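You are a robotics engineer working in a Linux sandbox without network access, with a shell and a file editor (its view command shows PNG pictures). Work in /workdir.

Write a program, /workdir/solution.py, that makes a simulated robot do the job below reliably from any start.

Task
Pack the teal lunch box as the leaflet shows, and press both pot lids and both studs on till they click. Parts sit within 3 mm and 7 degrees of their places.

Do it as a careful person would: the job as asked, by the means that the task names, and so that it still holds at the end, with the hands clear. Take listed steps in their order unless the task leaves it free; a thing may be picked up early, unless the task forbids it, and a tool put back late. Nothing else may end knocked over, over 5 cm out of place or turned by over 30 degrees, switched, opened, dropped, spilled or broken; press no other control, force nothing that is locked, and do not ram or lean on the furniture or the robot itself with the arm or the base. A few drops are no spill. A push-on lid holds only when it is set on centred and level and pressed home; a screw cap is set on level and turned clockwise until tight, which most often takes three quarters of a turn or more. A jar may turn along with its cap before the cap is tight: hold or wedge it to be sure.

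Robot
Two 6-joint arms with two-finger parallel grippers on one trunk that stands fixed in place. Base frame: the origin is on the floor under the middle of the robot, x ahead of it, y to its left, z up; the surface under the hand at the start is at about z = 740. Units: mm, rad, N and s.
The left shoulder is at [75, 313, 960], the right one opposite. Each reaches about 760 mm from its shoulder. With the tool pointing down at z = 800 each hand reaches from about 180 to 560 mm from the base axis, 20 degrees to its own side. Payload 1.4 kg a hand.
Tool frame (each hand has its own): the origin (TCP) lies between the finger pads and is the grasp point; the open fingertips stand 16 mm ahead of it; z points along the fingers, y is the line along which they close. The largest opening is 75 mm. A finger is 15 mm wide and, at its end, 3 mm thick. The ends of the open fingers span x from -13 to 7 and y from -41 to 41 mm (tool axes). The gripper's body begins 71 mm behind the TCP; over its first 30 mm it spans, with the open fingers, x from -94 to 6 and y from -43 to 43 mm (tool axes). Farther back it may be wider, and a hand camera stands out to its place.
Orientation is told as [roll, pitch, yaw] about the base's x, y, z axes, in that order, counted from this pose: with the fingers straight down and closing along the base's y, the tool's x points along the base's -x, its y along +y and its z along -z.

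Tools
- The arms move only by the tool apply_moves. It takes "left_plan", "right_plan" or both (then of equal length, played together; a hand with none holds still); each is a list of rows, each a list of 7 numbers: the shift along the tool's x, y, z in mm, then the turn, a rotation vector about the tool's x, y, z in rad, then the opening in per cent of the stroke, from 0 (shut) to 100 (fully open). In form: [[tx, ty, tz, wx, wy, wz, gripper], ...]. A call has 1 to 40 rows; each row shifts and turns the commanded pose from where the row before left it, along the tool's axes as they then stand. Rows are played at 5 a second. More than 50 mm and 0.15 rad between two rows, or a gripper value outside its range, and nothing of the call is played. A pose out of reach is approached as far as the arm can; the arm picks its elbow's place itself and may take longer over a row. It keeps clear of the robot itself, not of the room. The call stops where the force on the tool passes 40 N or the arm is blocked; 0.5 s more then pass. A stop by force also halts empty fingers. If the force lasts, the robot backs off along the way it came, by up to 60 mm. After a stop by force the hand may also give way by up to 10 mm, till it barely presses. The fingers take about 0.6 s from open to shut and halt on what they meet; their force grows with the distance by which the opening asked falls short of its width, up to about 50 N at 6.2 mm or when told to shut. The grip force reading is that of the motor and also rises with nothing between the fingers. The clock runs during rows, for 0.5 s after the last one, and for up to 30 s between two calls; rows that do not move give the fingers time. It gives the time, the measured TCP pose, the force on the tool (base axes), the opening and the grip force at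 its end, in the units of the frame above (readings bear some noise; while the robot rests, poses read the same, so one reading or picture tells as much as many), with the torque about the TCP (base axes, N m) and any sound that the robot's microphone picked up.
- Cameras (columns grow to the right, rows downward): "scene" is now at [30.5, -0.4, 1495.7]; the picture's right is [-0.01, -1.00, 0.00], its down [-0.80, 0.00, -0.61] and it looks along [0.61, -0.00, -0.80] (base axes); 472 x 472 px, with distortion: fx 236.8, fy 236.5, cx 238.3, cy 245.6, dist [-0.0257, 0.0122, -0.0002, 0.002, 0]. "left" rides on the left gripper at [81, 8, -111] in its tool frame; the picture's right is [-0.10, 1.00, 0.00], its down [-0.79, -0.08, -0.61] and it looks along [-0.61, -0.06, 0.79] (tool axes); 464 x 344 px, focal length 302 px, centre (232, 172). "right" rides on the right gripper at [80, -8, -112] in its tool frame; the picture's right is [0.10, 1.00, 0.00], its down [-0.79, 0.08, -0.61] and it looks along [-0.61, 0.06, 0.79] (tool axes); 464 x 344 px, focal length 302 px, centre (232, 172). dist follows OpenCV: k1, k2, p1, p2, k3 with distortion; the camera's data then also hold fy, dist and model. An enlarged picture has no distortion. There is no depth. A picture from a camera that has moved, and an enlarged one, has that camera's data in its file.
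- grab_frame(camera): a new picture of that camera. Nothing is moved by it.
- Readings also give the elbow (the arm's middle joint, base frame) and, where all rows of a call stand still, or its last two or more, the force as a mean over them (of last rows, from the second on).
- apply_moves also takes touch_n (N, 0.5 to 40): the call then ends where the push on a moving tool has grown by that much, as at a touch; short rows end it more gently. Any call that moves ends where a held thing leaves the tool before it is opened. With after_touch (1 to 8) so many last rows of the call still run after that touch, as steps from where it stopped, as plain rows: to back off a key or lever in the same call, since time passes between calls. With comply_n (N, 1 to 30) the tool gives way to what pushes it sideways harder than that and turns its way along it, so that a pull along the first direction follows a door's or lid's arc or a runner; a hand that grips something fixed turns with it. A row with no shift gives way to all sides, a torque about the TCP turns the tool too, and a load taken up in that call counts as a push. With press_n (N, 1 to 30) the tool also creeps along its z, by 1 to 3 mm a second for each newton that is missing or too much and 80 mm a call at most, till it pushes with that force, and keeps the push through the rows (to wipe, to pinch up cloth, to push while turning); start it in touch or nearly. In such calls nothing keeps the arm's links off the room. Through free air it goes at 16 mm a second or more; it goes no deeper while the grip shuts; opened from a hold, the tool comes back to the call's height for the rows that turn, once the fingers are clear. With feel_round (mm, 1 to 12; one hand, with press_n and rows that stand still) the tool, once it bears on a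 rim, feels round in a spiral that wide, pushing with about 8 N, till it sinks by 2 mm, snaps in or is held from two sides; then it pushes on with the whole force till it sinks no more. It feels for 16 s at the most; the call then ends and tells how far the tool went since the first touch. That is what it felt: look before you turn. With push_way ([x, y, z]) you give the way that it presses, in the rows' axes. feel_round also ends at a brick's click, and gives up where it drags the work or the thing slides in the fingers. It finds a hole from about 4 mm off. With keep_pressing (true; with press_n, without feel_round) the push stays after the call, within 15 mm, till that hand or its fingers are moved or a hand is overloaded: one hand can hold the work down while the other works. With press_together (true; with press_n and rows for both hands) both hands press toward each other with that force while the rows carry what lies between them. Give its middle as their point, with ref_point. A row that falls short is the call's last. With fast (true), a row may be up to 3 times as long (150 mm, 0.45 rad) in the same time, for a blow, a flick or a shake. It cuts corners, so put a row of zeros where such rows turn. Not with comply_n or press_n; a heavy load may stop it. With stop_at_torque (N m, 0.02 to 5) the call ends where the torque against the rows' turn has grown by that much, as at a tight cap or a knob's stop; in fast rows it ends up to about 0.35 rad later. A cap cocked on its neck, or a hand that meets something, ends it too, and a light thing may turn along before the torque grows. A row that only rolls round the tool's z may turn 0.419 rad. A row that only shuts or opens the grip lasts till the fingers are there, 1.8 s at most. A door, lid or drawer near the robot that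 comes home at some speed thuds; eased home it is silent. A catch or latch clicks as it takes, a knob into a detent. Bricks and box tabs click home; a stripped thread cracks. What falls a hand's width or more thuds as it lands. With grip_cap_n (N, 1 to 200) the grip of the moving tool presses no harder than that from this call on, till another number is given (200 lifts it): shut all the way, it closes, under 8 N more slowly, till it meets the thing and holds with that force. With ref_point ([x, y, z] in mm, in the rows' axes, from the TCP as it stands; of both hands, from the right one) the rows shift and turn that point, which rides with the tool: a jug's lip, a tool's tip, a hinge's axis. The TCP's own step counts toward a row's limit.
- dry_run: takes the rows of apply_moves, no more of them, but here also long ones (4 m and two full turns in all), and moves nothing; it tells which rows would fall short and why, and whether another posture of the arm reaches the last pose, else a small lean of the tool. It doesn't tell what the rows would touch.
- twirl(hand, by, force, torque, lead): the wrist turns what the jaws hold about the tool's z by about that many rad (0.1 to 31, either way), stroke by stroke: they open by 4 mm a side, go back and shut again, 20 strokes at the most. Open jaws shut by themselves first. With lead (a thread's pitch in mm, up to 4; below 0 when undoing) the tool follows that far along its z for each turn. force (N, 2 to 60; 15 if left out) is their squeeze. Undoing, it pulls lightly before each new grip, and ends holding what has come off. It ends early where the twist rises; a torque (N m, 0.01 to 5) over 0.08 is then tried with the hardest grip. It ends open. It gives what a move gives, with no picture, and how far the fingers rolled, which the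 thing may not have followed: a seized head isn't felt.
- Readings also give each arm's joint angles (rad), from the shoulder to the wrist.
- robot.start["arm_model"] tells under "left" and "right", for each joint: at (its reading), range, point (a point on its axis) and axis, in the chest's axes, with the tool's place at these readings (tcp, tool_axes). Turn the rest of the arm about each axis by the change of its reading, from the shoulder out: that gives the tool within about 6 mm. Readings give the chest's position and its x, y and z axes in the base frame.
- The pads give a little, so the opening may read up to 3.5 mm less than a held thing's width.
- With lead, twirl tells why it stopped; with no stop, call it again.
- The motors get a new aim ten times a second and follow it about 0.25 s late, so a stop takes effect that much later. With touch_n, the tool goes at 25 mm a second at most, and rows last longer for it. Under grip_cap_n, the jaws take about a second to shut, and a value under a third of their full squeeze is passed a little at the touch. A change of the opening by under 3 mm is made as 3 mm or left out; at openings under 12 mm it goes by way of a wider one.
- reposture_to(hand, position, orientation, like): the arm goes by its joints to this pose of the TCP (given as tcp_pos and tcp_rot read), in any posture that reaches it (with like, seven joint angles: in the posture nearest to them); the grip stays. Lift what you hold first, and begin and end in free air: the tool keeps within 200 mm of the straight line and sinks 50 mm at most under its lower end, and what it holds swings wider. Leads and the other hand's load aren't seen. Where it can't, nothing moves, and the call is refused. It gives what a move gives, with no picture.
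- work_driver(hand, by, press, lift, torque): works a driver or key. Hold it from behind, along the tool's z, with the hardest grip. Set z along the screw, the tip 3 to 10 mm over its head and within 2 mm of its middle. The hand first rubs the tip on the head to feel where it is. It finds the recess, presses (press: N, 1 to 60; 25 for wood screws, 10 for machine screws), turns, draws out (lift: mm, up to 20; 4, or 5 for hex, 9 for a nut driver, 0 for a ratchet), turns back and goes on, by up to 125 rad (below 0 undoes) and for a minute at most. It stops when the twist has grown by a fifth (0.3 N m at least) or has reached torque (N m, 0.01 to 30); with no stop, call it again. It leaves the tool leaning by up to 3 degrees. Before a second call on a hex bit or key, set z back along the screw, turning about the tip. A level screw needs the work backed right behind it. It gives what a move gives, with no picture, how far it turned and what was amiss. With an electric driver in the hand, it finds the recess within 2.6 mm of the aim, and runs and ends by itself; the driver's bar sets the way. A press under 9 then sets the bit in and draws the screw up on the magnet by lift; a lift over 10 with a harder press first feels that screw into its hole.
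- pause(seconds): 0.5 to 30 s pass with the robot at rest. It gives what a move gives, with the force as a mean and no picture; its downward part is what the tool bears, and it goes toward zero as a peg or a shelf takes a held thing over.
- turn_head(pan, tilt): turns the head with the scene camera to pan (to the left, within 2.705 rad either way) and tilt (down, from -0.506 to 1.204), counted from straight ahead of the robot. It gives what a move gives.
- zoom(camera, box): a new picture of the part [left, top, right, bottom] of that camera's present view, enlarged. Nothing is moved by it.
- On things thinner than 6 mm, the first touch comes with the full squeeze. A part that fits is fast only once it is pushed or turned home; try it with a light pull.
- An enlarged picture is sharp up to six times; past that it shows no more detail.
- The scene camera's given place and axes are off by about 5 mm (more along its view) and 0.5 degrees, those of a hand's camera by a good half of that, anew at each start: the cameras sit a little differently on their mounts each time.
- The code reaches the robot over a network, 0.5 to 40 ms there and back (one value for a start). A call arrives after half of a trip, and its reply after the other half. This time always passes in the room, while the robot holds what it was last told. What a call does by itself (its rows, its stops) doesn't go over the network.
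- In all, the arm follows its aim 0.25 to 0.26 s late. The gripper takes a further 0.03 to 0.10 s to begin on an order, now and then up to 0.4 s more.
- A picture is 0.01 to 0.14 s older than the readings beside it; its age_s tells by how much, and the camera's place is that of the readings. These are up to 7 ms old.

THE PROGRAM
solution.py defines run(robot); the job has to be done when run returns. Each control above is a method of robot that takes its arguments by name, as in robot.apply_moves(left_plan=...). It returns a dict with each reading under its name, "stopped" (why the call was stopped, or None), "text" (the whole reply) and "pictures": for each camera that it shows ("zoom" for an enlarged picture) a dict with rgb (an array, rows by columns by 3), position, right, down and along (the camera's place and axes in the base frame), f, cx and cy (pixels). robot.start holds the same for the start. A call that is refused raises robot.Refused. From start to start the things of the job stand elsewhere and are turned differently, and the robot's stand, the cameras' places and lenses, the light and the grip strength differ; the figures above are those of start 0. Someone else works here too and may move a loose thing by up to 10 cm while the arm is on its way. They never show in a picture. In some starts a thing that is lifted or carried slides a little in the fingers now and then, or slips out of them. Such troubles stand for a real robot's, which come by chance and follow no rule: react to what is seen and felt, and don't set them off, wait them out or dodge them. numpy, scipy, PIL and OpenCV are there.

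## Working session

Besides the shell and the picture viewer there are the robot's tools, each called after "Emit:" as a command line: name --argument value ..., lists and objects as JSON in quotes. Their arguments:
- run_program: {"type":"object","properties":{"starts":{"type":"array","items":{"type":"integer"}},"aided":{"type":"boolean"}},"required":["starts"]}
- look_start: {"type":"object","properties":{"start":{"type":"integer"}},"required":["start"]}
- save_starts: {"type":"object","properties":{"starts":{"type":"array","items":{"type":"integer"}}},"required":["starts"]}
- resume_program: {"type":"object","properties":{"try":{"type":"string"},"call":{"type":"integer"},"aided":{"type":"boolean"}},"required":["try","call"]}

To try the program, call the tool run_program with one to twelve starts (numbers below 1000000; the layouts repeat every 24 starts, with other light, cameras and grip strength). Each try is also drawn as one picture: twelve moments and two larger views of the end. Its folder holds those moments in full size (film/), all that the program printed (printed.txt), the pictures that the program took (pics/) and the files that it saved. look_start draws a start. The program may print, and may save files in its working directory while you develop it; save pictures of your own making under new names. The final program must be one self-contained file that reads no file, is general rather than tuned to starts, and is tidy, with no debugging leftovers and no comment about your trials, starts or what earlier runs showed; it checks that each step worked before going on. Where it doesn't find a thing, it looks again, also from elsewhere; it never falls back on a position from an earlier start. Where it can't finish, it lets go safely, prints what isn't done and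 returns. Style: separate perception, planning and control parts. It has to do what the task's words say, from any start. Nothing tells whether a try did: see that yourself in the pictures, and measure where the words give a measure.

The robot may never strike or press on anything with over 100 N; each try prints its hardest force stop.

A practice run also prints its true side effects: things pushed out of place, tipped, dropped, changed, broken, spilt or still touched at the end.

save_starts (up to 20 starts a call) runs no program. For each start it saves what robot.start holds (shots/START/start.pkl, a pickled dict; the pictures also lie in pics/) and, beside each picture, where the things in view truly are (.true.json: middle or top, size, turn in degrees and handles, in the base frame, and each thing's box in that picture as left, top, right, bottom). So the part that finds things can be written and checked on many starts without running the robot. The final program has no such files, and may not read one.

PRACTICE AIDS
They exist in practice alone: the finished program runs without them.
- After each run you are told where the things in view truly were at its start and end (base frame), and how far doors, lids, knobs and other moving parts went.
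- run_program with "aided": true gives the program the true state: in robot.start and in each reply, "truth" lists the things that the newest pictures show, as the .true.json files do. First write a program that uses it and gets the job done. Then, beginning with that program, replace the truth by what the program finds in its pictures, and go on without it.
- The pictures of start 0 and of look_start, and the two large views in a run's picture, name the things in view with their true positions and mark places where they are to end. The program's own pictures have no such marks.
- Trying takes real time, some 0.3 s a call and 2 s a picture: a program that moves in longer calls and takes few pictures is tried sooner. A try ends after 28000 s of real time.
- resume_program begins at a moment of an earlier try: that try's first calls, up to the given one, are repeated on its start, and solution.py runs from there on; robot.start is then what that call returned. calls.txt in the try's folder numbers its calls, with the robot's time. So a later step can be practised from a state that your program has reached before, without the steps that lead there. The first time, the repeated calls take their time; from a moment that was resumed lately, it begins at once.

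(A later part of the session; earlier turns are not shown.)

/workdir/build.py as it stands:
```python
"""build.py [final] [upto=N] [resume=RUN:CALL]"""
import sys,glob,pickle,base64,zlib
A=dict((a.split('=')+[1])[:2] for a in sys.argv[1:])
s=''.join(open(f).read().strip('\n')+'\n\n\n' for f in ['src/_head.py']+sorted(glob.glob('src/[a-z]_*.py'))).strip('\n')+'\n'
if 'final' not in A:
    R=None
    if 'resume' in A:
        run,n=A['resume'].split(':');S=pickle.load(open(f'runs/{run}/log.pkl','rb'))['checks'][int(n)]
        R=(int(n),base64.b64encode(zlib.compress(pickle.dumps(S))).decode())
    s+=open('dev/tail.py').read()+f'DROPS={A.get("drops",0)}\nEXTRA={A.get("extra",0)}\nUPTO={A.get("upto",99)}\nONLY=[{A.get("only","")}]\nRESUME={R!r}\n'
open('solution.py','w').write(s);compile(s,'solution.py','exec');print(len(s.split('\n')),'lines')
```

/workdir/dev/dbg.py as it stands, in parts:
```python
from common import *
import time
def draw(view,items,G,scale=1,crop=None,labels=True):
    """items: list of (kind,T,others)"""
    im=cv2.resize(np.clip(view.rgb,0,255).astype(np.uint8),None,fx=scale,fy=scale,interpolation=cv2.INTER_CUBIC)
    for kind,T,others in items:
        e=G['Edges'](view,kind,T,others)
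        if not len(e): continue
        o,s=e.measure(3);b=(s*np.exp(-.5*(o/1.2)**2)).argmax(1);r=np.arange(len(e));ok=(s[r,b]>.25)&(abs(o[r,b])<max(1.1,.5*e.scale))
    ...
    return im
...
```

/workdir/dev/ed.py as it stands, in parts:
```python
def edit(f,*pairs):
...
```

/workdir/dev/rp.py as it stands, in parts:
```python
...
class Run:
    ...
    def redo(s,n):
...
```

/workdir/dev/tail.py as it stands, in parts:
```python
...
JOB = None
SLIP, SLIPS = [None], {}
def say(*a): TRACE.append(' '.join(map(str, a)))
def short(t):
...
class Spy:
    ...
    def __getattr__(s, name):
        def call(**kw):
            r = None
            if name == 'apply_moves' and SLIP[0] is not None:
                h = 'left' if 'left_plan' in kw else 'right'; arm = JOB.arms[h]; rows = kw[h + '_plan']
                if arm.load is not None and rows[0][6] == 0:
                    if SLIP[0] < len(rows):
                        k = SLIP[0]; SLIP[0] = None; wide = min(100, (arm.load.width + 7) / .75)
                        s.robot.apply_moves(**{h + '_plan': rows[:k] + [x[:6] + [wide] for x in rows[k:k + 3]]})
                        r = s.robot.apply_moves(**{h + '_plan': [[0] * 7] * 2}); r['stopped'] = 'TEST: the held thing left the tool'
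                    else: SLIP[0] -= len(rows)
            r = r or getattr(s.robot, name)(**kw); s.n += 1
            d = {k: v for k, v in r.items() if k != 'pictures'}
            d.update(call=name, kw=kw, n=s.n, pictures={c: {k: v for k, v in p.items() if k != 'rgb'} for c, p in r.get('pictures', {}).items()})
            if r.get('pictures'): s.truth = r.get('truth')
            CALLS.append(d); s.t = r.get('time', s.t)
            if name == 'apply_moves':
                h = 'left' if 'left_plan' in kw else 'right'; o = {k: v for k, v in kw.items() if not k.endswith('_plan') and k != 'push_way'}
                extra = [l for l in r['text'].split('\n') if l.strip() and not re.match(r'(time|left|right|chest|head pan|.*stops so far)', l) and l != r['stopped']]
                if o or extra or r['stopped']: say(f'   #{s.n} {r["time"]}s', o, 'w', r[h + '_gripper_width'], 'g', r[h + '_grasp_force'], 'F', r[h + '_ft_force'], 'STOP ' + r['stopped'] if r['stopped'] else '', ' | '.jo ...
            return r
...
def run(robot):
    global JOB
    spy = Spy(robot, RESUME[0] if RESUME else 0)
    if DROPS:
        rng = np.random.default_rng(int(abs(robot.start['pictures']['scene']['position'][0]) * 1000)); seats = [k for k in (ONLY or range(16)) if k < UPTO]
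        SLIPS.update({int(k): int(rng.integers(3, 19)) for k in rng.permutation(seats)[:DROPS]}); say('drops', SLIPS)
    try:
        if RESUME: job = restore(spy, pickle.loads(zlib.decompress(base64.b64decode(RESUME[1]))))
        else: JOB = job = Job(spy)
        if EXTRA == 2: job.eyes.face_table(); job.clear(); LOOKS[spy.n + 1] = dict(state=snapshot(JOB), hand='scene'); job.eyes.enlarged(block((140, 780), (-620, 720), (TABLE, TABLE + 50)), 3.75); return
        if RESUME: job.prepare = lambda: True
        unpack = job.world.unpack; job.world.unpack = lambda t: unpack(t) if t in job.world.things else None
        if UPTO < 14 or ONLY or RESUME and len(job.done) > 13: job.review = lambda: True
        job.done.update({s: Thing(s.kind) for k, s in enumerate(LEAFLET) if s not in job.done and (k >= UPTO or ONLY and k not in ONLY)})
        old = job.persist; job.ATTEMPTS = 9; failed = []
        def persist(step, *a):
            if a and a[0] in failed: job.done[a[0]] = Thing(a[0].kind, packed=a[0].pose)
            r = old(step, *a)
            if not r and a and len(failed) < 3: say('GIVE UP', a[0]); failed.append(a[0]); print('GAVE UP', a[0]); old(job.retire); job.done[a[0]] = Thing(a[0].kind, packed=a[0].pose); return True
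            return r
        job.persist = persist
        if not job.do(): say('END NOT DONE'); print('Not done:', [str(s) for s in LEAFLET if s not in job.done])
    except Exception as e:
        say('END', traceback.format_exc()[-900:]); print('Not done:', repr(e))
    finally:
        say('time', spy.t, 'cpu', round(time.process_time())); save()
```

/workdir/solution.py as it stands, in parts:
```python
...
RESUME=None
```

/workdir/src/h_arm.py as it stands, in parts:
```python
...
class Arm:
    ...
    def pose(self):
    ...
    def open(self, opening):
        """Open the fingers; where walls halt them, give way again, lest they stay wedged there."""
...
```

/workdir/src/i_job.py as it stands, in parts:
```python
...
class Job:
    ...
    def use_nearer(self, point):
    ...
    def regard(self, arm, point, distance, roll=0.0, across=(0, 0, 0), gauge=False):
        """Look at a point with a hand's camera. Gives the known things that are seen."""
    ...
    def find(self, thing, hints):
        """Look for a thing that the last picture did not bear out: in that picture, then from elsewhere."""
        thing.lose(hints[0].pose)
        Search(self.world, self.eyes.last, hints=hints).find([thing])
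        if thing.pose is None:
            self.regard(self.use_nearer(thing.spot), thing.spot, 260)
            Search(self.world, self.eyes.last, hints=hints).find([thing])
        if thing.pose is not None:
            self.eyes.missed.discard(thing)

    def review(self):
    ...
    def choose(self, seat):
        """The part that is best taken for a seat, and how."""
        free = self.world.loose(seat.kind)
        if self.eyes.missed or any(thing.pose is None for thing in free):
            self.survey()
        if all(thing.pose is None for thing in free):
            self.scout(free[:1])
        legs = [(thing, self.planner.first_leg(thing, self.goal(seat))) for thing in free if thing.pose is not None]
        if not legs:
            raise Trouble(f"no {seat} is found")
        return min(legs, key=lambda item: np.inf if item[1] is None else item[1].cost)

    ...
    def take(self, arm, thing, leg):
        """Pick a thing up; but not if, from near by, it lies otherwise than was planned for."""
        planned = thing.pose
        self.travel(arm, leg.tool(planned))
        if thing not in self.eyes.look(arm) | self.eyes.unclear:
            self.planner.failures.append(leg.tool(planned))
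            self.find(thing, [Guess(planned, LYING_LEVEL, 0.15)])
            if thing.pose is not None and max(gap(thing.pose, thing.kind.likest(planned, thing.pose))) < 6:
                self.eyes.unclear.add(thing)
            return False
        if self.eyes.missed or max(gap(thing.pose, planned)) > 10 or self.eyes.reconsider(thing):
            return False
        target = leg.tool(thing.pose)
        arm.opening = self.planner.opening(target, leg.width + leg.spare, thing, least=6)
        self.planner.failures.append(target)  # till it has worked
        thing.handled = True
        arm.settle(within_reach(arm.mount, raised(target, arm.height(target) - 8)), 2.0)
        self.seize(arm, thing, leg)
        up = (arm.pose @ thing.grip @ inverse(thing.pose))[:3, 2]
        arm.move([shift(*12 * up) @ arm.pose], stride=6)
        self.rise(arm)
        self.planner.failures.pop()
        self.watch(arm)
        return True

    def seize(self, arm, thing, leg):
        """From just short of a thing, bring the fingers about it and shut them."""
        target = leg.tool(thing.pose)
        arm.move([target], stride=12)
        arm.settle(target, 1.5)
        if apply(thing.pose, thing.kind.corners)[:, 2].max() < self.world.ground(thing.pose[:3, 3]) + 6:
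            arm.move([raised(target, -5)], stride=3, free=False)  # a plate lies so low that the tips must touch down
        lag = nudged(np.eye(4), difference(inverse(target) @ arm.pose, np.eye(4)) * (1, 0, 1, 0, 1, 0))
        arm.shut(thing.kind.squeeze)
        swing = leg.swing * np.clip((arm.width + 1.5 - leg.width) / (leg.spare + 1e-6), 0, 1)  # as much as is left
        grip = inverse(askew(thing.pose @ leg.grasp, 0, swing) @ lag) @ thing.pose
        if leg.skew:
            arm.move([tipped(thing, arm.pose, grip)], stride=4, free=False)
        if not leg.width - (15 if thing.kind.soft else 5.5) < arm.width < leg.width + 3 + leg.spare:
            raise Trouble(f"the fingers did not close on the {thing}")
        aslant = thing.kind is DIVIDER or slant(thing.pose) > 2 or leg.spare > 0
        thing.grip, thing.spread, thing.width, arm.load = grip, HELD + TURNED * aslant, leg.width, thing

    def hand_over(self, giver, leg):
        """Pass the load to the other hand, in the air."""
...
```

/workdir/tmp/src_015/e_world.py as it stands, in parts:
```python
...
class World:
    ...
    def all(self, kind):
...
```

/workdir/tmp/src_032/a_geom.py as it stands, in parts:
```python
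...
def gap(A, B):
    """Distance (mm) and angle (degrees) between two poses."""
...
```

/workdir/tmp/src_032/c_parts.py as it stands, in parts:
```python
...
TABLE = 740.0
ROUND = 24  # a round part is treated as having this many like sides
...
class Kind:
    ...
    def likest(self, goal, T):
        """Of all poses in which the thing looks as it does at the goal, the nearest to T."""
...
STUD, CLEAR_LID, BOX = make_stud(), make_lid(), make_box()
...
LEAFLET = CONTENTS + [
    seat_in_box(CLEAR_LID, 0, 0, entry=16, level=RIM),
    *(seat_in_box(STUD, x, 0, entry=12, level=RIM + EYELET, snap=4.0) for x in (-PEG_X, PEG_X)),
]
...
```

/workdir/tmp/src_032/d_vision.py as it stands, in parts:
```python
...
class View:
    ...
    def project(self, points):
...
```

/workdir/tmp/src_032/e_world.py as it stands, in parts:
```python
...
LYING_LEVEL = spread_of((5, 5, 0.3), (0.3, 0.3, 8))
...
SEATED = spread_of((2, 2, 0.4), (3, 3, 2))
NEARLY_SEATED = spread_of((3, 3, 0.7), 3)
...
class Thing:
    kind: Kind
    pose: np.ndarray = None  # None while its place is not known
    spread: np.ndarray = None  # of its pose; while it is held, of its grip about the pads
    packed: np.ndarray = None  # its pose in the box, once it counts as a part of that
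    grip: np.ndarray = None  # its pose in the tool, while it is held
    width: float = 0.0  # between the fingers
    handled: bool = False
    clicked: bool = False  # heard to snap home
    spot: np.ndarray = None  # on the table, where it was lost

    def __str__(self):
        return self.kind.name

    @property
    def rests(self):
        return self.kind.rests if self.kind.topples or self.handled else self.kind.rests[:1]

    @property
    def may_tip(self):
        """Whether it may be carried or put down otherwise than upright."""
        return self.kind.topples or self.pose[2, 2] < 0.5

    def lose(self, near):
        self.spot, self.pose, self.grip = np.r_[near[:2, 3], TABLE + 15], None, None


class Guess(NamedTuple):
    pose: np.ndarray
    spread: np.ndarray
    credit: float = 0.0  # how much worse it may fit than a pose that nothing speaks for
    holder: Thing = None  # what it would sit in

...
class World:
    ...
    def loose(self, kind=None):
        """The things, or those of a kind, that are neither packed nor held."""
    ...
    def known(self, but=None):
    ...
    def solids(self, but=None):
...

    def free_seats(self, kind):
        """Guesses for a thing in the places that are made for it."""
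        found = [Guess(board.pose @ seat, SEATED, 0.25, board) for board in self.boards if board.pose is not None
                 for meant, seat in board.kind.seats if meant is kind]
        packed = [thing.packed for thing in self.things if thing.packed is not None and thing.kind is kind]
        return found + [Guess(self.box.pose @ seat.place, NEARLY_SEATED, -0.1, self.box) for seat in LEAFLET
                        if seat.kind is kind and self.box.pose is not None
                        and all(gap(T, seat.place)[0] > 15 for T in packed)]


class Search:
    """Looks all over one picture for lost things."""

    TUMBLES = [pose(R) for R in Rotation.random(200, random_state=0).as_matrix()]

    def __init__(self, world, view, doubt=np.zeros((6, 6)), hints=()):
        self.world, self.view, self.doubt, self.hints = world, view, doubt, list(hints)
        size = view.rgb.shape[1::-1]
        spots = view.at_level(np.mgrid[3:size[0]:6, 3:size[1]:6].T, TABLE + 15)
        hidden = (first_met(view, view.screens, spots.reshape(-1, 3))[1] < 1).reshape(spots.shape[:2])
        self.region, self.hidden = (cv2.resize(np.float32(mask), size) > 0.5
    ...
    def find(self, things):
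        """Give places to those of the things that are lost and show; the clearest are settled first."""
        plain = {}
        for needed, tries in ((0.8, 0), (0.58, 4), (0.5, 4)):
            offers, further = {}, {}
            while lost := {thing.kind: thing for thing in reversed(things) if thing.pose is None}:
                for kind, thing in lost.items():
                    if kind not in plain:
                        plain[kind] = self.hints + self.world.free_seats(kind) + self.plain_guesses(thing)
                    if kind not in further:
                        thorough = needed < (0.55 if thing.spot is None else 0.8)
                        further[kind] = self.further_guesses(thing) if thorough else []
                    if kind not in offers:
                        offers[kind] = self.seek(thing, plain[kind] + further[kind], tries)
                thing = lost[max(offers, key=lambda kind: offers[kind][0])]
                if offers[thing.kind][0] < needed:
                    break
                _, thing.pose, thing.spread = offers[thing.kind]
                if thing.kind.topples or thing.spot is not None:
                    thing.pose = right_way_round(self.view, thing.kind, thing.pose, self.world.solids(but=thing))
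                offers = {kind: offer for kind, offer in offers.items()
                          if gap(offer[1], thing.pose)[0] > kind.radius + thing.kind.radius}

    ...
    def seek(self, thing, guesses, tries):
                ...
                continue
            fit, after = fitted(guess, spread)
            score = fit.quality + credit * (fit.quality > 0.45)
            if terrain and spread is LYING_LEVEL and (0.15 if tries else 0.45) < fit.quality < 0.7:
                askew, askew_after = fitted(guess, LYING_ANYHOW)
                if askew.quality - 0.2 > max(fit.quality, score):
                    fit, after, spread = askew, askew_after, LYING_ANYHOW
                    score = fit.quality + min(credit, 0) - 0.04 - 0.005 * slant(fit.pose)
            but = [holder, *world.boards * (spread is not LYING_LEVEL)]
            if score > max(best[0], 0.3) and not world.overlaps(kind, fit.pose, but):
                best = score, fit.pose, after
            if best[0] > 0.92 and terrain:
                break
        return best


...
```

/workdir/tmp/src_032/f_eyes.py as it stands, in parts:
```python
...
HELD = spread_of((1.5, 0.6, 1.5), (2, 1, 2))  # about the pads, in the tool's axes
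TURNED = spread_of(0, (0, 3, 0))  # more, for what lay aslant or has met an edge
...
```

```bash
cd /workdir; cp -r src tmp/src_034; cat > tmp/e1.py <<'EOF'
exec(open('dev/ed.py').read())
edit('src/e_world.py',
("""    spot: np.ndarray = None  # on the table, where it was lost
""","""    spot: np.ndarray = None  # on the table, where it was lost
    refuted: tuple = ()  # places where it was believed to be, and was not
"""),
("""    def lose(self, near):
        self.spot, self.pose, self.grip = np.r_[near[:2, 3], TABLE + 15], None, None
""","""    def lose(self, near):
        self.spot, self.pose, self.grip = np.r_[near[:2, 3], TABLE + 15], None, None

    def odds(self, point):
        \"\"\"A handicap for a place that was refuted, or is far from where the thing got away.\"\"\"
        strays = 220 if self.kind.sides == ROUND else 120
        distance = np.linalg.norm(point - self.spot) if self.handled and self.spot is not None else 0
        return -0.15 * (np.clip(distance / strays - 1, 0, 1) + sum(np.linalg.norm(point - p) < 25 for p in self.refuted))
"""),
("""NEARLY_SEATED, -0.1, self.box) for seat in LEAFLET
                        if seat.kind""","""NEARLY_SEATED, -0.03 if kind.soft else -0.1, self.box)
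                        for seat in LEAFLET if seat.kind"""),
("""            but = [holder, *world.boards * (spread is not LYING_LEVEL)]
""","""            score += thing.odds(fit.pose[:3, 3])
            but = [holder, *world.boards * (spread is not LYING_LEVEL)]
"""))
edit('src/i_job.py',
("""        thing.lose(hints[0].pose)
        Search(self.world, self.eyes.last, hints=hints).find([thing])
        if thing.pose is None:
            self.regard(self.use_nearer(thing.spot), thing.spot, 260)
            Search(self.world, self.eyes.last, hints=hints).find([thing])
        if thing.pose is not None:
            self.eyes.missed.discard(thing)
""","""        thing.lose(hints[0].pose)
        Search(self.world, self.eyes.last, hints=hints).find([thing])
        if thing.pose is None:
            self.regard(self.use_nearer(thing.spot), thing.spot, 260)
            Search(self.world, self.eyes.last, hints=hints).find([thing])
        if thing.pose is not None:
            self.eyes.missed.discard(thing)
"""),
("""            self.find(thing, [Guess(planned, LYING_LEVEL, 0.15)])
            if thing.pose is not None and max(gap(thing.pose, thing.kind.likest(planned, thing.pose))) < 6:
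                self.eyes.unclear.add(thing)
""","""            spot = thing.spot
            self.find(thing, [Guess(planned, LYING_LEVEL, 0.15)])
            if thing.pose is None or gap(thing.pose, planned)[0] > 30:
                thing.refuted, thing.spot = (*thing.refuted, planned[:3, 3]), thing.spot if spot is None else spot
            elif max(gap(thing.pose, thing.kind.likest(planned, thing.pose))) < 6:
                self.eyes.unclear.add(thing)
"""),
("""        free = self.world.loose(seat.kind)
        if self.eyes.missed""","""        free = self.world.loose(seat.kind)
        free = [thing for thing in free if thing.handled] or free  # one that has fallen may lie in the way
        if self.eyes.missed"""),
("""        thing.grip, thing.spread, thing.width, arm.load = grip, HELD + TURNED * aslant, leg.width, thing
""","""        thing.grip, thing.spread, thing.width, arm.load = grip, HELD + TURNED * aslant, leg.width, thing
        thing.refuted = ()
"""))
EOF
cat dev/ed.py; python3 tmp/e1.py; python3 build.py; export OMP_NUM_THREADS=1; cd dev; python3 sv2.py 034_start64:302 034_start64:315 v 2>&1 | tail -3 | cut -c1-400
```

```text
def edit(f,*pairs):
    f='/workdir/'+f;s=open(f).read()
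    for a,b in pairs:
        if isinstance(a,tuple): i=s.index(a[0]);a=s[i:s.index(a[1],i+1)] if a[1] else s[i:]
        assert a in s,(f,a[:70]); s=s.replace(a,b)
    open(f,'w').write(s)
2748 lines
034_start64:302 7s lunbox:[0. 0. 0.] 0/0 clelid:[-1. -2.  0.] 0/0 redpot:[2. 1. 0.] 0/0 yelpot:[ 1.  0. -0.] 1/0 redpotlid:[-2. -1. -0.] 0/0 yelpotlid:[-3. -0. -0.] 12/12 fla:[-1. -0.  1.] 1/0 stu0:[-3.  1.  0.] 0/0 stu1:[-2. -2.  0.] 0/0
034_start64:315 7s lunbox:[0. 0. 0.] 0/0 clelid:[-1. -2.  0.] 0/0 redpot:[ 1.  1. -0.] 0/0 yelpot:[ 1.  0. -0.] 1/0 redpotlid:[-2. -1. -0.] 0/0 yelpotlid:[-3. -0. -0.] 12/12 fla:[ 222. -267.    4.] 92/0 stu0:[-3.  1.  0.] 0/0 stu1:[-2. -2.  0.] 0/0
```

```bash
cd /workdir; dev/sum.sh 034_start60 | sed 's/{search[^}]*}//g; s/{SCOUT[^}]*}//g' | tr '#' '\n' | grep -v '^$' | cut -c1-260 | tail -42
```

```text
 8 flapjack @1383: {TROUBLE the flapjack cannot be taken where it lies} 
 8 flapjack @1393: {TROUBLE the flapjack cannot be taken where it lies} 
 8 flapjack @1403: {TROUBLE the flapjack cannot be taken where it lies} 
 8 flapjack @1413: {TROUBLE the flapjack cannot be taken where it lies} 
 8 flapjack @1423: {TROUBLE the flapjack cannot be taken where it lies} 
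 8 flapjack @1433: {TROUBLE the flapjack cannot be taken where it lies} {GIVE UP flapjack} 
 9 red pot @1433: l w52 L22 ok(-0.5,0.2) 
 10 yellow pot @1459: l w52 L37 ok(-0.9,0.1) 
 11 red pot lid @1483: r w58 L0 snapF11 ok(-0.3,-0.2) 
 12 yellow pot lid @1510: r w58 L22 {TROUBLE the right arm was stopped: TEST: the held thing left the tool}  {RECOVERED yelpotlid [ 474. -140.  780.] 44 ERR[-5.3  2.   8.4] tilt 44/130} 
 12 yellow pot lid @1532: r w58 L50 VIA 
 12 yellow pot lid @1534: r w58 L24 
 12 yellow pot lid @1536: r w58 L29 VIA {TROUBLE the fingers did not close on the yellow pot lid}  
 12 yellow pot lid @1558: l w58 L28 VIA slid
1569[-3.2,0.1,-2.2,-0.1,5.8,2.2] 
 12 yellow pot lid @1577: l w58 L38 snapF14 ok(0.8,-0.6) 
 review: | fla [-220.4 -111. ] | cuc [-1.  0.] | san0 [-1.2  0.5] | san1 [0.2 1.4] | che [-0.7 -0. ] 
 13 clear lid @1606: r w69 L38 {TROUBLE the lunch box is not where it was} {RECOVERED clelid held} 
 13 clear lid @1632: ok(-0.5,-0.2) 
 14 stud @1649: l w20 L22  {TROUBLE the left arm was stopped: TEST: the held thing left the tool}  {RECOVERED stu0 [543. 124. 750.] 0 ERR[189.4 584.9   0.1] tilt 0/0} 
 14 stud @1673: r w20 L0 VIA  
 14 stud @1690: l w20 L0  slid
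1705[4.6,-0.2,-5.3,-0.5,5.9,-0.0] X X X X X slid
1732[3.9,0.4,-4.3,0.3,0.5,0.4] X X insFAIL X X X X X insFAIL X X X X X X X insFAIL {stopover None HANDOVER w20 cost17.1} slid
1828[5.9,0.2,2.2,0.1,6.3,0.2] 
 14 stud @1828: 
 14 stud @1836: l w20 L30  slid
1851[0.9,0.1,-1.1,-0.1,5.7,0.2] X X X X X X X insFAIL X X X X X X X insFAIL X X X X X X X insFAIL 
 14 stud @1969: l w20 L30  X X X X X X X insFAIL X X X X X X X insFAIL X X X X X X X insFAIL 
 14 stud @2099: l w20 L7  
 14 stud @2101: l w20 L22  {TROUBLE the lunch box is not where it was} {lost: ['lunbox'] 12.7s} {RECOVERED stu0 held} 
 14 stud @2122: {TROUBLE the lunch box is not found} {GIVE UP stud} {TROUBLE the left arm was stopped: stopped in row 6 (left hand): the force on the tool passed its limit at 40 N (the readings are from after the stop);} {lost: ['lunbox', 'div0'] 6.3s} {RECOVE
2138 {TROUBLE the left arm was stopped: stopped in row 15 (left hand): the held thing left the tool; the commanded pose is now the measured one} {lost: ['lunbox', 'div0', 'fla'] 21.6s} {RECOVERED stu0 [372.  98. 751.] 0} 
 15 stud @2150: {TROUBLE the lunch box is not found} {lost: ['lunbox', 'div0', 'fla'] 21.9s} 
 15 stud @2160: {TROUBLE the lunch box is not found} {lost: ['lunbox', 'div0', 'fla'] 24.0s} 
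 15 stud @2170: {TROUBLE the lunch box is not found} {lost: ['lunbox', 'div0', 'fla'] 20.6s} 
 15 stud @2180: {TROUBLE the lunch box is not found} {lost: ['lunbox', 'div0', 'fla'] 19.7s} 
 15 stud @2190: {TROUBLE the lunch box is not found} {lost: ['lunbox', 'div0', 'fla'] 18.3s} 
 15 stud @2200: {TROUBLE the lunch box is not found} {lost: ['lunbox', 'div0', 'fla'] 24.0s} 
 15 stud @2210: {TROUBLE the lunch box is not found} {lost: ['lunbox', 'div0', 'fla'] 22.1s} 
 15 stud @2220: {TROUBLE the lunch box is not found} {lost: ['lunbox', 'div0', 'fla'] 21.0s} 
 15 stud @2230: {TROUBLE the lunch box is not found} {END NOT DONE} {time 2754.5 cpu 540}
```

```bash
cd /workdir; grep -n "== 8 flapjack" runs/034_start60/trace.txt | head -4; awk '/== 8 flapjack/{f=1} f{print; n++} n>22{exit}' runs/034_start60/trace.txt | cut -c1-200; awk '/== 14 stud @1649/{f=1} f{print; n++} n>44{exit}' runs/034_start60/trace.txt | cut -c1-260
```

```text
579:== 8 flapjack @1353 t=1592.6
584:== 8 flapjack @1363 t=1596.5
589:== 8 flapjack @1373 t=1600.9
594:== 8 flapjack @1383 t=1605.0
== 8 flapjack @1353 t=1592.6
  TOW fla [453. 208. 772.]
  TROUBLE the flapjack cannot be taken where it lies
  survey#1356 cam0.0/0.0 lunbox:66 fooboa:92d3 lidboa:76 clelid:86 div0:92 redpot:76d2 yelpot:88d2 redpotlid:93d2 yelpotlid:96 fla:80 stu0:89 stu1:88
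   lost: [] 0.6s
== 8 flapjack @1363 t=1596.5
  TOW fla [455. 208. 772.]
  TROUBLE the flapjack cannot be taken where it lies
  survey#1366 cam0.0/0.0 lunbox:66 fooboa:91 lidboa:77 clelid:86 div0:92 redpot:75 yelpot:87 redpotlid:93 yelpotlid:96 fla:80 stu0:90 stu1:87
   lost: [] 0.6s
== 8 flapjack @1373 t=1600.9
  TOW fla [455. 208. 772.]
  TROUBLE the flapjack cannot be taken where it lies
  survey#1376 cam0.0/0.0 lunbox:66 fooboa:92 lidboa:77 clelid:87 div0:92 redpot:76 yelpot:88 redpotlid:93 yelpotlid:96 fla:80 stu0:88 stu1:87
   lost: [] 0.6s
== 8 flapjack @1383 t=1605.0
  TOW fla [455. 208. 772.]
  TROUBLE the flapjack cannot be taken where it lies
  survey#1386 cam0.0/0.0 lunbox:67 fooboa:93 lidboa:77 clelid:87 div0:92 redpot:77 yelpot:88 redpotlid:93 yelpotlid:96 fla:80 stu0:88 stu1:88
   lost: [] 0.6s
== 8 flapjack @1393 t=1609.2
  TOW fla [455. 208. 772.]
  TROUBLE the flapjack cannot be taken where it lies
== 14 stud @1649 t=1895.9
  take stu0 left at [ 297. -215.  750.] w20 lean22 skew0/0 cost1.4 
  look#1651 l cam0.9/0.7 stu0:94d2 lidboa:90d4
   search [('stu0', array([ 296., -214.,  750.]))]
   #1654 1908.7s {'grip_cap_n': 40.0} w 19.7 g 32.8 F [-1.1, -0.3, 0.6]  
  look#1658 l held[True 93 [-1.3 -0.2 -0.3  0.4 -0.  -0.2]] cam0.1/0.1 lidboa:86d2 ERR[-58.8 244.5  17.9] tilt 1/0
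  look#1660 l held[True 90 [ 0.  -0.1  0.   0.2  0.  -0. ]] cam0.3/0.3 lunbox:58 (1.1s) ERR[163.2 579.7  88.7] tilt 1/0
   #1662 1918.9s {} w 0.0 g 14.2 F [1.4, -0.2, 0.5] STOP TEST: the held thing left the tool 
  TROUBLE the left arm was stopped: TEST: the held thing left the tool
  survey#1666 cam0.0/0.0 lunbox:52 fooboa:92 lidboa:96d6 div0:65 fla:81 stu1:89
   search [('stu0', array([543., 124., 750.]))]
   lost: [] 1.6s
  RECOVERED stu0 [543. 124. 750.] 0 ERR[189.4 584.9   0.1] tilt 0/0 
== 14 stud @1673 t=1925.2
  take stu1 right at [ 353. -461.  750.] w20 lean0 skew0/0 cost4.8 VIA
  look#1675 r cam0.8/0.4 lidboa:90d2 stu1:94d2
   search [('stu1', array([ 352., -462.,  750.]))]
   #1678 1935.6s {'grip_cap_n': 40.0} w 19.1 g 37.5 F [-0.3, 0.8, 0.9]  
  look#1682 r held[True 87 [ 0.   0.1  0.5 -0.  -0.1 -0. ]] cam0.0/0.0  ERR[-0.6 -2.6 -0. ] tilt 0/1
  stopover [330.   3. 750.] 
  look#1684 r held[True 92 [-0.1  0.1  0.3 -0.1 -0.1 -0. ]] cam0.0/0.0  ERR[-2.   0.1 -0.6] tilt 0/1
  inspect#1690 cam0.0/0.0 lunbox:35n226 stu1:91 ERR[-0.7 -0.2  0.1] tilt 0/0
== 14 stud @1690 t=1952.3
  take stu1 left at [329.   2. 750.] w20 lean0 skew0/0 cost1.0 
  look#1692 l cam0.3/0.0 stu1:91 lidboa:42n10
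   search [('stu1', array([329.,   3., 750.]))]
   #1696 1964.2s {'grip_cap_n': 40.0} w 19.2 g 32.9 F [-0.6, 0.7, 0.3]  
  look#1700 l held[True 88 [ 0.5 -0.1  0.3  0.1 -0.  -0. ]] cam0.0/0.0  ERR[-0.4 -0.4  0.9] tilt 1/0
  look#1702 l held[True 76 [ 0.  -0.   0.  -0.1 -0.   0. ]] cam0.3/0.2 lunbox:53 fooboa:65d2 stu0:0n31 fla:81 ERR[-0.7  0.3 -1.5] tilt 0/1
  look#1705 l held[True 59/72 [ 4.6 -0.2 -5.3 -0.5  5.9 -0. ]] cam0.5/0.1 lunbox:50 fooboa:63 stu0:0n22 fla:82 (1.6s) ERR[-2.2 -3.9  4.5] tilt 6/1
   #1708 1976.5s {} w 19.2 g 33.2 F [-4.0, 0.8, 12.6]  heard: snap
   settle x4 miss 4.8/1.5
   insert 14>18.1(-1.5,-2.8)F15 10>17.3(-2.0,-3.5)F22 X 21>19.8(1.8,2.0)F12
  look#1713 l held[True 48/52 [-0.   0.  -0.2 -0.1  0.8  0.1]] cam1.0/0.1 lunbox:53 fooboa:58 stu0:2n28 fla:76 (2.0s) ERR[-0.7 -4.   3.6] tilt 0/7
   insert 21>20.5(1.2,1.0)F11 13>18.8(0.3,-0.4)F19 X 22>21.0(2.5,2.9)F11
  look#1717 l held[True 53/51 [-0.1  0.  -0.1  0.   0.4  0. ]] cam0.3/0.0 lunbox:55 fooboa:58 stu0:2n27 fla:78 (2.1s) ERR[-1.1 -4.   4.2] tilt 0/8
   insert 22>21.2(1.5,3.2)F10 15>19.6(1.3,2.6)F17 11>18.8(1.1,2.8)F20 X 22>21.5(0.8,1.7)F10
  look#1722 l held[True 57/55 [ 0.1  0.  -0.2 -0.1 -0.   0.1]] cam0.4/0.0 lunbox:56d2 fooboa:56 stu0:3n27 fla:79 (1.6s) ERR[-0.9 -4.2  4.6] tilt 1/8
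   insert 22>21.7(0.6,0.9)F10 15>19.9(0.2,0.5)F15 11>19.0(0.3,0.5)F21 X 23>21.7(-1.3,1.3)F10
  look#1727 l held[True 44/51 [ 0.  -0.  -0.1 -0.   0.  -0. ]] cam0.1/0.0 lunbox:55 fooboa:60 stu0:3n27 fla:82 (1.7s) ERR[-0.9 -3.9  4.7] tilt 1/7
   insert 23>21.9(-0.4,1.1)F8 15>20.2(-0.9,0.4)F15 11>19.3(-1.0,0.8)F20 X 23>22.0(0.2,-0.8)F8
  look#1732 l held[True 49/62 [ 3.9  0.4 -4.3  0.3  0.5  0.4]] cam0.1/0.0 lunbox:55 fooboa:62 stu0:5n24 fla:80 (1.5s) ERR[-3.2 -8.4  8.7] tilt 0/7
   insert 24>24.8(-0.3,-2.6)F12 X 28>26.1(-0.2,1.4)F6
  look#1735 l held[True 53/54 [-0.5  0.   0.1  0.1  1.5  0. ]] cam0.3/0.0 lunbox:59 fooboa:63 stu0:1n28 fla:83 (1.6s) ERR[-2.6 -7.4  8.8] tilt 2/7
   insert 28>25.9(-0.1,1.7)F2 21>24.3(-0.2,1.8)F12 17>23.9(-0.3,1.6)F15 X -> False
```

```bash
cd /workdir/dev; export OMP_NUM_THREADS=1; python3 sv3.py 034_start60:1666 STUD 0.3 2>&1 | tail -12 | cut -c1-200; python3 - <<'EOF' 2>&1 | tail -5 | cut -c1-300
from rp import *
R=Run('034_start60')
for k in (1660,1666,1667,1668,1669,1670,1671,1672,1673):
    print(k,[(u['name'][:9],u['centre'],u['tilt']) for u in R.calls[k].get('truth') or [] if 'stud' in u['name'] or u['name'].startswith('teal')])
j,v=R.redo(1666)
p=v.project(np.array([[500,100,800.]]))[0][0].astype(int)
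im=draw(v,[(t.kind,t.pose,j.world.solids(but=t)) for t in j.world.known() if t.kind is STUD],globals(),1)
cv2.imwrite('../tmp/a.png',cv2.resize(im[max(p[1]-130,0):p[1]+170,p[0]-250:p[0]+250,::-1],None,fx=2,fy=2))
EOF
```

```text
2 [] guess  ERR[-0.4 -0.7  0.1] tilt 0/0 ->  ERR[-0.4 -0.7  0. ] tilt 0/0 z1.00 q 0.89 n 38
0 ['NEARLY_SEATED'] guess  ERR[161.2 578.   38. ] tilt 0/0 ->  ERR[162.1 578.4  38. ] tilt 1/0 z1.00 q 0.83 n 33
0 ['NEARLY_SEATED'] guess  ERR[152.9 334.   37.9] tilt 0/0 ->  ERR[148.1 334.4  37.8] tilt 1/0 z1.00 q 0.38 n 33
0 ['LYING_LEVEL'] guess  ERR[192.9 585.6   0.6] tilt 0/0 ->  ERR[192.8 585.4   0.6] tilt 0/0 z0.00 q 0.56 n 23
0 ['LYING_ANYHOW'] guess  ERR[192.9 585.6   0.6] tilt 0/0 ->  ERR[193.4 585.5   0.5] tilt 7/0 z0.11 q 0.55 n 21
0 ['LYING_LEVEL'] guess  ERR[192.9 586.7   0.6] tilt 0/0 ->  ERR[191.4 585.8   0.6] tilt 0/0 z-0.00 q 0.51 n 18
0 ['LYING_ANYHOW'] guess  ERR[192.9 586.7   0.6] tilt 0/0 ->  ERR[191.7 585.7   0.2] tilt 2/0 z-0.03 q 0.51 n 18
0 ['LYING_LEVEL'] guess  ERR[190.7 584.4   0.1] tilt 0/0 ->  ERR[189.4 584.9   0.1] tilt 0/0 z1.00 q 0.84 n 16
0 ['LYING_LEVEL'] guess  ERR[192.  585.6   0.1] tilt 0/0 ->  ERR[189.1 585.3   0.1] tilt 0/0 z-1.00 q 0.48 n 24
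0 ['LYING_ANYHOW'] guess  ERR[192.  585.6   0.1] tilt 0/0 ->  ERR[188.5 584.    1.1] tilt 11/0 z-0.98 q 0.58 n 23
1669 [('teal lunc', [516.0, 2.0, 765.0], 0), ('press stu', [359.0, -454.0, 750.0], 0)]
1670 [('teal lunc', [516.0, 2.0, 765.0], 0), ('press stu', [359.0, -454.0, 750.0], 0)]
1671 [('teal lunc', [516.0, 2.0, 765.0], 0), ('press stu', [359.0, -454.0, 750.0], 0)]
1672 [('teal lunc', [516.0, 2.0, 765.0], 0), ('press stu', [359.0, -454.0, 750.0], 0)]
1673 [('teal lunc', [516.0, 2.0, 765.0], 0), ('press stu', [359.0, -454.0, 750.0], 0)]
```

View /workdir/tmp/a.png

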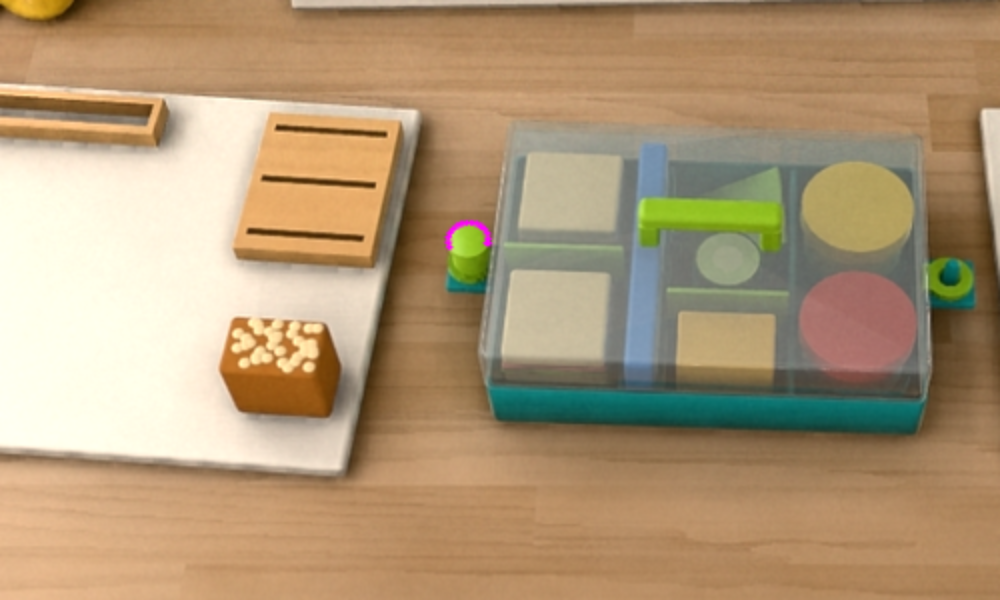

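```bash
cd /workdir; sed -n 140,260p src/c_parts.py | grep -n -A32 "^class Seat\|^@dataclass" | tail -52; grep -n -B2 -A22 "^class Fit" src/d_vision.py
```

```text
74:@dataclass(eq=False)
75:class Seat:
76-    """The place of one part, in the box or on the part in another seat."""
77-    kind: Kind
78-    pose: np.ndarray
79-    entry: float = 0.0  # of a close fit: how far above its place the part is first guided
80-    snap: float = 0.0  # of a push fit: how far above its place it begins to bear
81-    base: "Seat" = None
82-
83-    def __str__(self):
84-        return self.kind.name
85-
86-    @property
87-    def place(self):
88-        """Its pose in the box."""
89-        return self.pose if self.base is None else self.base.pose @ self.pose
90-
91-
92-def seat_in_box(kind, x, y, entry=0.0, yaw=0.0, level=FLOOR, snap=0.0):
93-    return Seat(kind, kind.standing(shift(x, y, 0) @ spin(EZ, yaw), level), entry, snap)
94-
95-
96-POTS = [seat_in_box(kind, POT_X, y, entry=11.6) for kind, y in ((RED_POT, -POT_Y), (YELLOW_POT, POT_Y))]
97-CONTENTS = [
98-    *(seat_in_box(DIVIDER, x, y, entry=30) for x, y in ((-74.6, 0), (9.6, 24), (9.6, -24))),
99-    seat_in_box(ICE_PACK, -32.4, 0, entry=30, yaw=90),
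100-    *(seat_in_box(SANDWICH, -74.5, y) for y in (36.8, -36.8)),
101-    *(seat_in_box(kind, 9.6, y) for kind, y in ((CHEESE, -48), (CUCUMBER, 0), (FLAPJACK, 48))),
102-    *POTS,
103-    *(Seat(lid, shift(0, 0, 18), 9.0, 2.0, pot) for lid, pot in zip((RED_LID, YELLOW_LID), POTS)),
104-]
105-LEAFLET = CONTENTS + [
106-    seat_in_box(CLEAR_LID, 0, 0, entry=16, level=RIM),
107-    *(seat_in_box(STUD, x, 0, entry=12, level=RIM + EYELET, snap=4.0) for x in (-PEG_X, PEG_X)),
222-
223-@dataclass(eq=False)
224:class Fit:
225-    """A pose fitted to a picture. The picture's cost of a nudge x of it is x.information.x - 2 pull.x."""
226-    pose: np.ndarray
227-    quality: float = 0.0  # the share of its edge points that the picture bears out
228-    count: int = 0
229-    information: np.ndarray = None
230-    pull: np.ndarray = None
231-    surprise: float = 0.0  # its squared distance from the expected pose, in deviations
232-
233-    @property
234-    def support(self):
235-        """The edge points that it explains beyond chance, less a toll for being unlikely."""
236-        return (self.quality - 0.2) * self.count - 4 * np.log1p(self.surprise / 4)
237-
238-    @property
239-    def sound(self):
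240-        """Whether it is taken for the thing; the more edge points, the smaller a share of them will do."""
241-        return self.quality > min(0.5, 0.33 + 17 / (self.count + 1))
242-
243-
244-def fit_outline(view, kind, expected, spread, others, start=None):
245-    """The likeliest pose of a thing, given the picture and a prior of that mean and covariance."""
246-    T, stiffness = expected if start is None else start, np.linalg.inv(spread)
```

```bash
cd /workdir; cat > tmp/e1.py <<'EOF'
exec(open('dev/ed.py').read())
edit('src/e_world.py',
(("    def free_seats(self, kind):","\n\nclass Search:"),'''    def free_seats(self, thing):
        """Guesses for a thing in the places that are made for it."""
        found = [Guess(board.pose @ seat, SEATED, 0.25, board) for board in self.boards if board.pose is not None
                 for kind, seat in board.kind.seats if kind is thing.kind]
        packed = [other.packed for other in self.things if other.packed is not None and other.kind is thing.kind]
        for seat in LEAFLET if self.box.pose is not None else ():
            if seat.kind is thing.kind and all(gap(T, seat.place)[0] > 15 for T in packed):
                T = self.box.pose @ seat.place
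                fell_in = thing.spot is not None and seat.base is None and np.linalg.norm((T[:3, 3] - thing.spot)[:2]) < 50
                found.append(Guess(T, NEARLY_SEATED, 0.05 if fell_in else -0.1, self.box))
        return found
'''),
("self.world.free_seats(kind)","self.world.free_seats(thing)"))
edit('dev/tail.py',
("""            r = None
            if name == 'apply_moves' and SLIP""","""            r = None
            if s.t > CAP and s.n > (RESUME[0] if RESUME else 0): raise KeyboardInterrupt('time cap')
            if name == 'apply_moves' and SLIP"""),
("SLIP, SLIPS = [None], {}","SLIP, SLIPS = [None], {}\nCAP = 1e9 if RESUME else 1250"),
("    except Exception as e:\n        say('END'","    except (Exception, KeyboardInterrupt) as e:\n        say('END'"))
EOF
python3 tmp/e1.py; python3 build.py; export OMP_NUM_THREADS=1; cd dev; (python3 sv2.py 034_start64:302 034_start60:1666 v 2>&1 | tail -3 | cut -c1-400;  python3 sv2.py $(cut -d' ' -f1-7 ../tmp/drops.txt) 2>&1 | tail -9 | cut -c1-300) & python3 sv2.py $(cut -d' ' -f8- ../tmp/drops.txt) 2>&1 | tail -9 | cut -c1-300; wait
```

```text
2753 lines
Traceback (most recent call last):
  File "/workdir/dev/sv2.py", line 2, in <module>
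    from rp import *
  File "/workdir/dev/rp.py", line 4, in <module>
    exec(open('/workdir/dev/tail.py').read())
    ~~~~^^^^^^^^^^^^^^^^^^^^^^^^^^^^^^^^^^^^^
  File "<string>", line 9, in <module>
NameError: name 'RESUME' is not defined
    ~~~~^^^^^^^^^^^^^^^^^^^^^^^^^^^^^^^^^^^^^
  File "<string>", line 9, in <module>
NameError: name 'RESUME' is not defined
Traceback (most recent call last):
  File "/workdir/dev/sv2.py", line 2, in <module>
    from rp import *
  File "/workdir/dev/rp.py", line 4, in <module>
    exec(open('/workdir/dev/tail.py').read())
    ~~~~^^^^^^^^^^^^^^^^^^^^^^^^^^^^^^^^^^^^^
  File "<string>", line 9, in <module>
NameError: name 'RESUME' is not defined
```

```bash
cd /workdir; awk '/== 7 cucumber/{f=1} f{print; n++} /== 8 flap/{exit}' runs/034_start63/trace.txt | cut -c1-190 | grep -v "^   #" | head -80
```

```text
== 7 cucumber @424 t=529.3
  take cuc left at [467. 492. 772.] w35 lean15 skew0/0 cost0.4 
  look#426 l cam1.4/0.8 fooboa:84d2 redpot:74 cuc:86 yelpot:86d2
  look#433 l held[True 90 [-0.1 -0.1 -0.4  0.3 -0.4 -0. ]] cam0.5/0.1 fooboa:89 redpot:68 yelpot:75 ERR[ 2.9 -0.1  0.7] tilt 1/0
  look#435 l held[True 71 [ 0.   0.  -0.1 -0.  -0.1  0. ]] cam0.6/0.2 lunbox:72 lidboa:53 clelid:83 redpotlid:82 ERR[-0.7  0.1  1.7] tilt 1/1
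  look#439 l held[True 68/68 [-0. -0.  0. -0. -0. -0.]] cam0.2/0.1 lunbox:69 lidboa:13n21 clelid:70 ERR[-0.3 -0.1  1.6] tilt 0/1
   place
  look#442 l cam0.2/0.0 lunbox:63 ERR[0.1 0.  1. ] tilt 0/1
  look#444 l cam0.1/0.0 lunbox:63 ERR[-0.3  0.4  0.9] tilt 0/1
  look#446 l cam0.1/0.0 lunbox:63 ERR[-0.4  0.7  1.1] tilt 0/1
   -> True lag [0.6 0.4 1.9]
  inspect#450 cam0.0/0.0 lunbox:68 lidboa:91 fooboa:68d2 cuc:41n93 fla:74 ERR[-0.2  0.1  0.2] tilt 0/0
   search [('cuc', None)]
  look#452 l cam0.2/0.3 lunbox:66 fooboa:37n12 lidboa:86
   search [('cuc', None)]
== 7 cucumber @452 t=569.6
  survey#454 cam0.0/0.0 lunbox:74 fooboa:76 lidboa:64 clelid:90 redpot:75 yelpot:76 redpotlid:94 yelpotlid:90 fla:79 stu0:89 stu1:81
   search [('cuc', array([455.,  61., 766.]))]
   lost: [] 6.3s
  take cuc left at [455.  61. 766.] w35 lean15 skew0/0 cost0.8 
  look#463 l cam0.4/0.1 lunbox:75 cuc:35n91 lidboa:23n30
   search [('cuc', None)]
  look#465 l cam0.3/0.4 lunbox:66 fooboa:41n16 lidboa:86
   search [('cuc', None)]
== 7 cucumber @465 t=598.2
  survey#467 cam0.0/0.0 lunbox:74 fooboa:77 lidboa:66 clelid:90 redpot:75 yelpot:77 redpotlid:94 yelpotlid:90 fla:79 stu0:89 stu1:81
   search [('cuc', array([455.,  61., 766.]))]
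   lost: [] 5.4s
  take cuc right at [455.  61. 766.] w35 lean15 skew0/0 cost1.3 
  look#476 r cam2.7/0.3 lunbox:60 cuc:58
  look#484 r held[True 59/57 [ 1.   0.   0.3  0.  -0.   0. ]] cam0.7/0.1 lunbox:63 lidboa:65 fooboa:51d4 fla:74 ERR[ 0.6 -0.5  0.5] tilt 0/0
  look#486 r held[True 59/58 [ 0.1  0.  -0.1 -0.  -0.   0. ]] cam0.7/0.1 lunbox:63 lidboa:74 fooboa:50d2 fla:76 ERR[ 1.2 -0.2  1. ] tilt 1/0
  look#489 r held[True 61/56 [ 0.1 -0.  -0.2  0.  -0.   0. ]] cam0.5/0.0 lunbox:62 fooboa:71 ERR[ 0.8  0.2 -0. ] tilt 0/0
   place
  look#492 r cam0.5/0.0 lunbox:51 ERR[ 0.6 -1.2  1.2] tilt 0/0
   -> True lag [-0.4 -0.4  3. ]
  inspect#496 cam0.0/0.0 lunbox:68 lidboa:89 fooboa:68d5 cuc:42n92 fla:77 ERR[-0.4 -1.2  0.2] tilt 0/0
   search [('cuc', None)]
  look#498 l cam0.2/0.1 lunbox:65 lidboa:89
   search [('cuc', None)]
== 7 cucumber @498 t=655.9
  survey#500 cam0.0/0.0 lunbox:74 fooboa:77d2 lidboa:66 clelid:90 redpot:74 yelpot:76 redpotlid:94 yelpotlid:90 fla:79 stu0:89 stu1:82
   search [('cuc', array([454.,  62., 766.]))]
   lost: [] 3.2s
  take cuc left at [454.  62. 766.] w35 lean15 skew0/0 cost1.3 
  look#509 l cam0.3/0.2 lunbox:73 cuc:38n91 lidboa:72 redpotlid:91
   search [('cuc', None)]
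  look#511 l cam0.4/0.2 lunbox:65 lidboa:86
   search [('cuc', None)]
== 7 cucumber @511 t=685.2
  survey#513 cam0.0/0.0 lunbox:74 fooboa:76 lidboa:65 clelid:89 redpot:72 yelpot:78 redpotlid:94 yelpotlid:90 fla:79 stu0:89 stu1:81
   search [('cuc', array([454.,  62., 766.]))]
   lost: [] 6.1s
  take cuc right at [454.  62. 766.] w35 lean15 skew0/0 cost1.4 
  look#522 r cam0.6/0.1 lunbox:65d2 cuc:57d2 fooboa:62d3
  look#529 r held[True 56/57 [0.7 0.1 0.5 0.  0.  0. ]] cam0.2/0.1 lunbox:63 lidboa:83 fooboa:50n32 fla:76d2 ERR[ 0.8 -0.7 -1.2] tilt 0/0
  look#531 r held[True 55/64 [ 0.   0.   0.1 -0.   0.   0. ]] cam0.4/0.0 lunbox:63 lidboa:87 fooboa:51d2 fla:78 ERR[-0.1 -0.8 -0.7] tilt 0/0
  look#534 r held[True 54/55 [-0.   0.   0.1  0.   0.  -0. ]] cam0.4/0.0 lunbox:60 fooboa:72 (1.3s) ERR[ 0.6 -0.4 -2.3] tilt 0/0
   place
  look#537 r cam0.3/0.0 lunbox:49n537 ERR[ 0.5 -0.  -2.1] tilt 0/0
   -> True lag [ 0.5 -0.2  3.7]
  inspect#541 cam0.0/0.0 lunbox:69 lidboa:91 fooboa:67d4 cuc:40n91 fla:74 ERR[ 0.1 -1.4  0.2] tilt 0/0
   search [('cuc', None)]
  look#543 l cam0.3/0.0 lunbox:68 lidboa:89
   search [('cuc', None)]
== 7 cucumber @543 t=744.6
  survey#545 cam0.0/0.0 lunbox:74 fooboa:77d2 lidboa:76d2 clelid:90 redpot:72 yelpot:77 redpotlid:94 yelpotlid:90 fla:79 stu0:89 stu1:82
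   search [('cuc', array([455.,  62., 766.]))]
   lost: [] 5.6s
  take cuc right at [455.  62. 766.] w35 lean15 skew0/0 cost1.4 
  look#554 r cam0.5/0.1 lunbox:64d2 cuc:63d2 fooboa:56d3
  look#562 r held[True 53/62 [ 0.7  0.1  0.6 -0.   0.  -0. ]] cam0.1/0.1 lunbox:64 lidboa:76 fooboa:53 fla:78 ERR[ 0.9 -0.3 -0.9] tilt 0/1
  look#564 r held[True 57/58 [-0.   0.   0.2 -0.  -0.  -0. ]] cam0.4/0.1 lunbox:63 lidboa:86d2 fooboa:54 fla:78 ERR[ 0.7 -0.4 -0.1] tilt 1/1
  look#567 r held[True 53/53 [-0.  -0.   0.1 -0.  -0.  -0. ]] cam0.3/0.0 lunbox:62 fooboa:72 ERR[ 1.  -0.1 -1. ] tilt 0/0
   place
  look#569 r cam0.2/0.0 lunbox:52 (1.1s) ERR[ 1.  -0.3  0.2] tilt 0/1
   -> True lag [ 0.  -0.5  1.1]
  inspect#573 cam0.0/0.0 lunbox:68 lidboa:89 fooboa:68d5 cuc:37n93 fla:77 ERR[-0.  -0.4  0.2] tilt 0/0
   search [('cuc', None)]
  look#575 l cam0.1/0.0 lunbox:67 lidboa:87
```

```bash
cd /workdir; sed -i 's/^CAP = 1e9 if RESUME else 1250/CAP = 1250/; s/if s.t > CAP and s.n > (RESUME\[0\] if RESUME else 0):/if s.t > CAP and not RESUME:/' dev/tail.py; python3 build.py; export OMP_NUM_THREADS=1; cd dev; (python3 sv2.py 034_start64:302 034_start60:1666 v 2>&1 | tail -3 | cut -c1-400;  python3 sv2.py $(cut -d' ' -f1-7 ../tmp/drops.txt) 2>&1 | tail -9 | cut -c1-300) > ../tmp/o1.txt & python3 sv2.py $(cut -d' ' -f8- ../tmp/drops.txt) 2>&1 | tail -9 | cut -c1-300; wait; cat ../tmp/o1.txt; python3 rp.py 034_start63 450 463 s=2 c=2 2>&1 | tail -3 | cut -c1-200
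```

```text
2753 lines
025_start27:338 7s 
025_start27:390 2s fla:[ 4.  1. -2.] 180/90
025_start32:129 3s 
025_start32:269 3s 
025_start32:517 5s 
025_start33:293 19s 
025_start33:586 4s 
025_start33:639 1s 
025_start33:759 1s 
034_start64:302 7s lunbox:[0. 0. 0.] 0/0 clelid:[-1. -2.  0.] 0/0 redpot:[2. 1. 0.] 0/0 yelpot:[ 1.  0. -0.] 1/0 redpotlid:[-2. -1. -0.] 0/0 yelpotlid:[-3. -0. -0.] 12/12 fla:[-1. -0.  1.] 1/0 stu0:[-3.  1.  0.] 0/0 stu1:[-2. -2.  0.] 0/0
034_start60:1666 2s lunbox:[0. 0. 0.] 0/0 div0:[-2.  0.  2.] 89/90 fla:[-1. -0.  1.] 0/0 stu1:[-0. -1.  0.] 0/0
025_start25:125 1s icepac:[6. 1. 0.] 0/0 redpot:[ 5. -1.  0.] 1/0 san0:[4. 3. 0.] 0/0 che:[ 2. -0.  2.] 90/0 stu1:[-5.  2.  0.] 0/0
025_start25:169 4s redpot:[ 5. -1.  0.] 1/0 san0:[4. 3. 0.] 0/0 che:[ 2. -0.  2.] 90/0 stu1:[-5.  2.  0.] 0/0
025_start25:302 1s stu1:[-5.  2.  0.] 0/0
025_start25:533 1s stu1:[-4.  2.  0.] 0/0
025_start25:806 29s clelid:[-8. -0. 12.] 6/7 div0:LOST stu1:[-5.  2.  0.] 0/0
025_start27:130 3s yelpotlid:[ 1. -3. -4.] 2/0
025_start27:179 17s 
```

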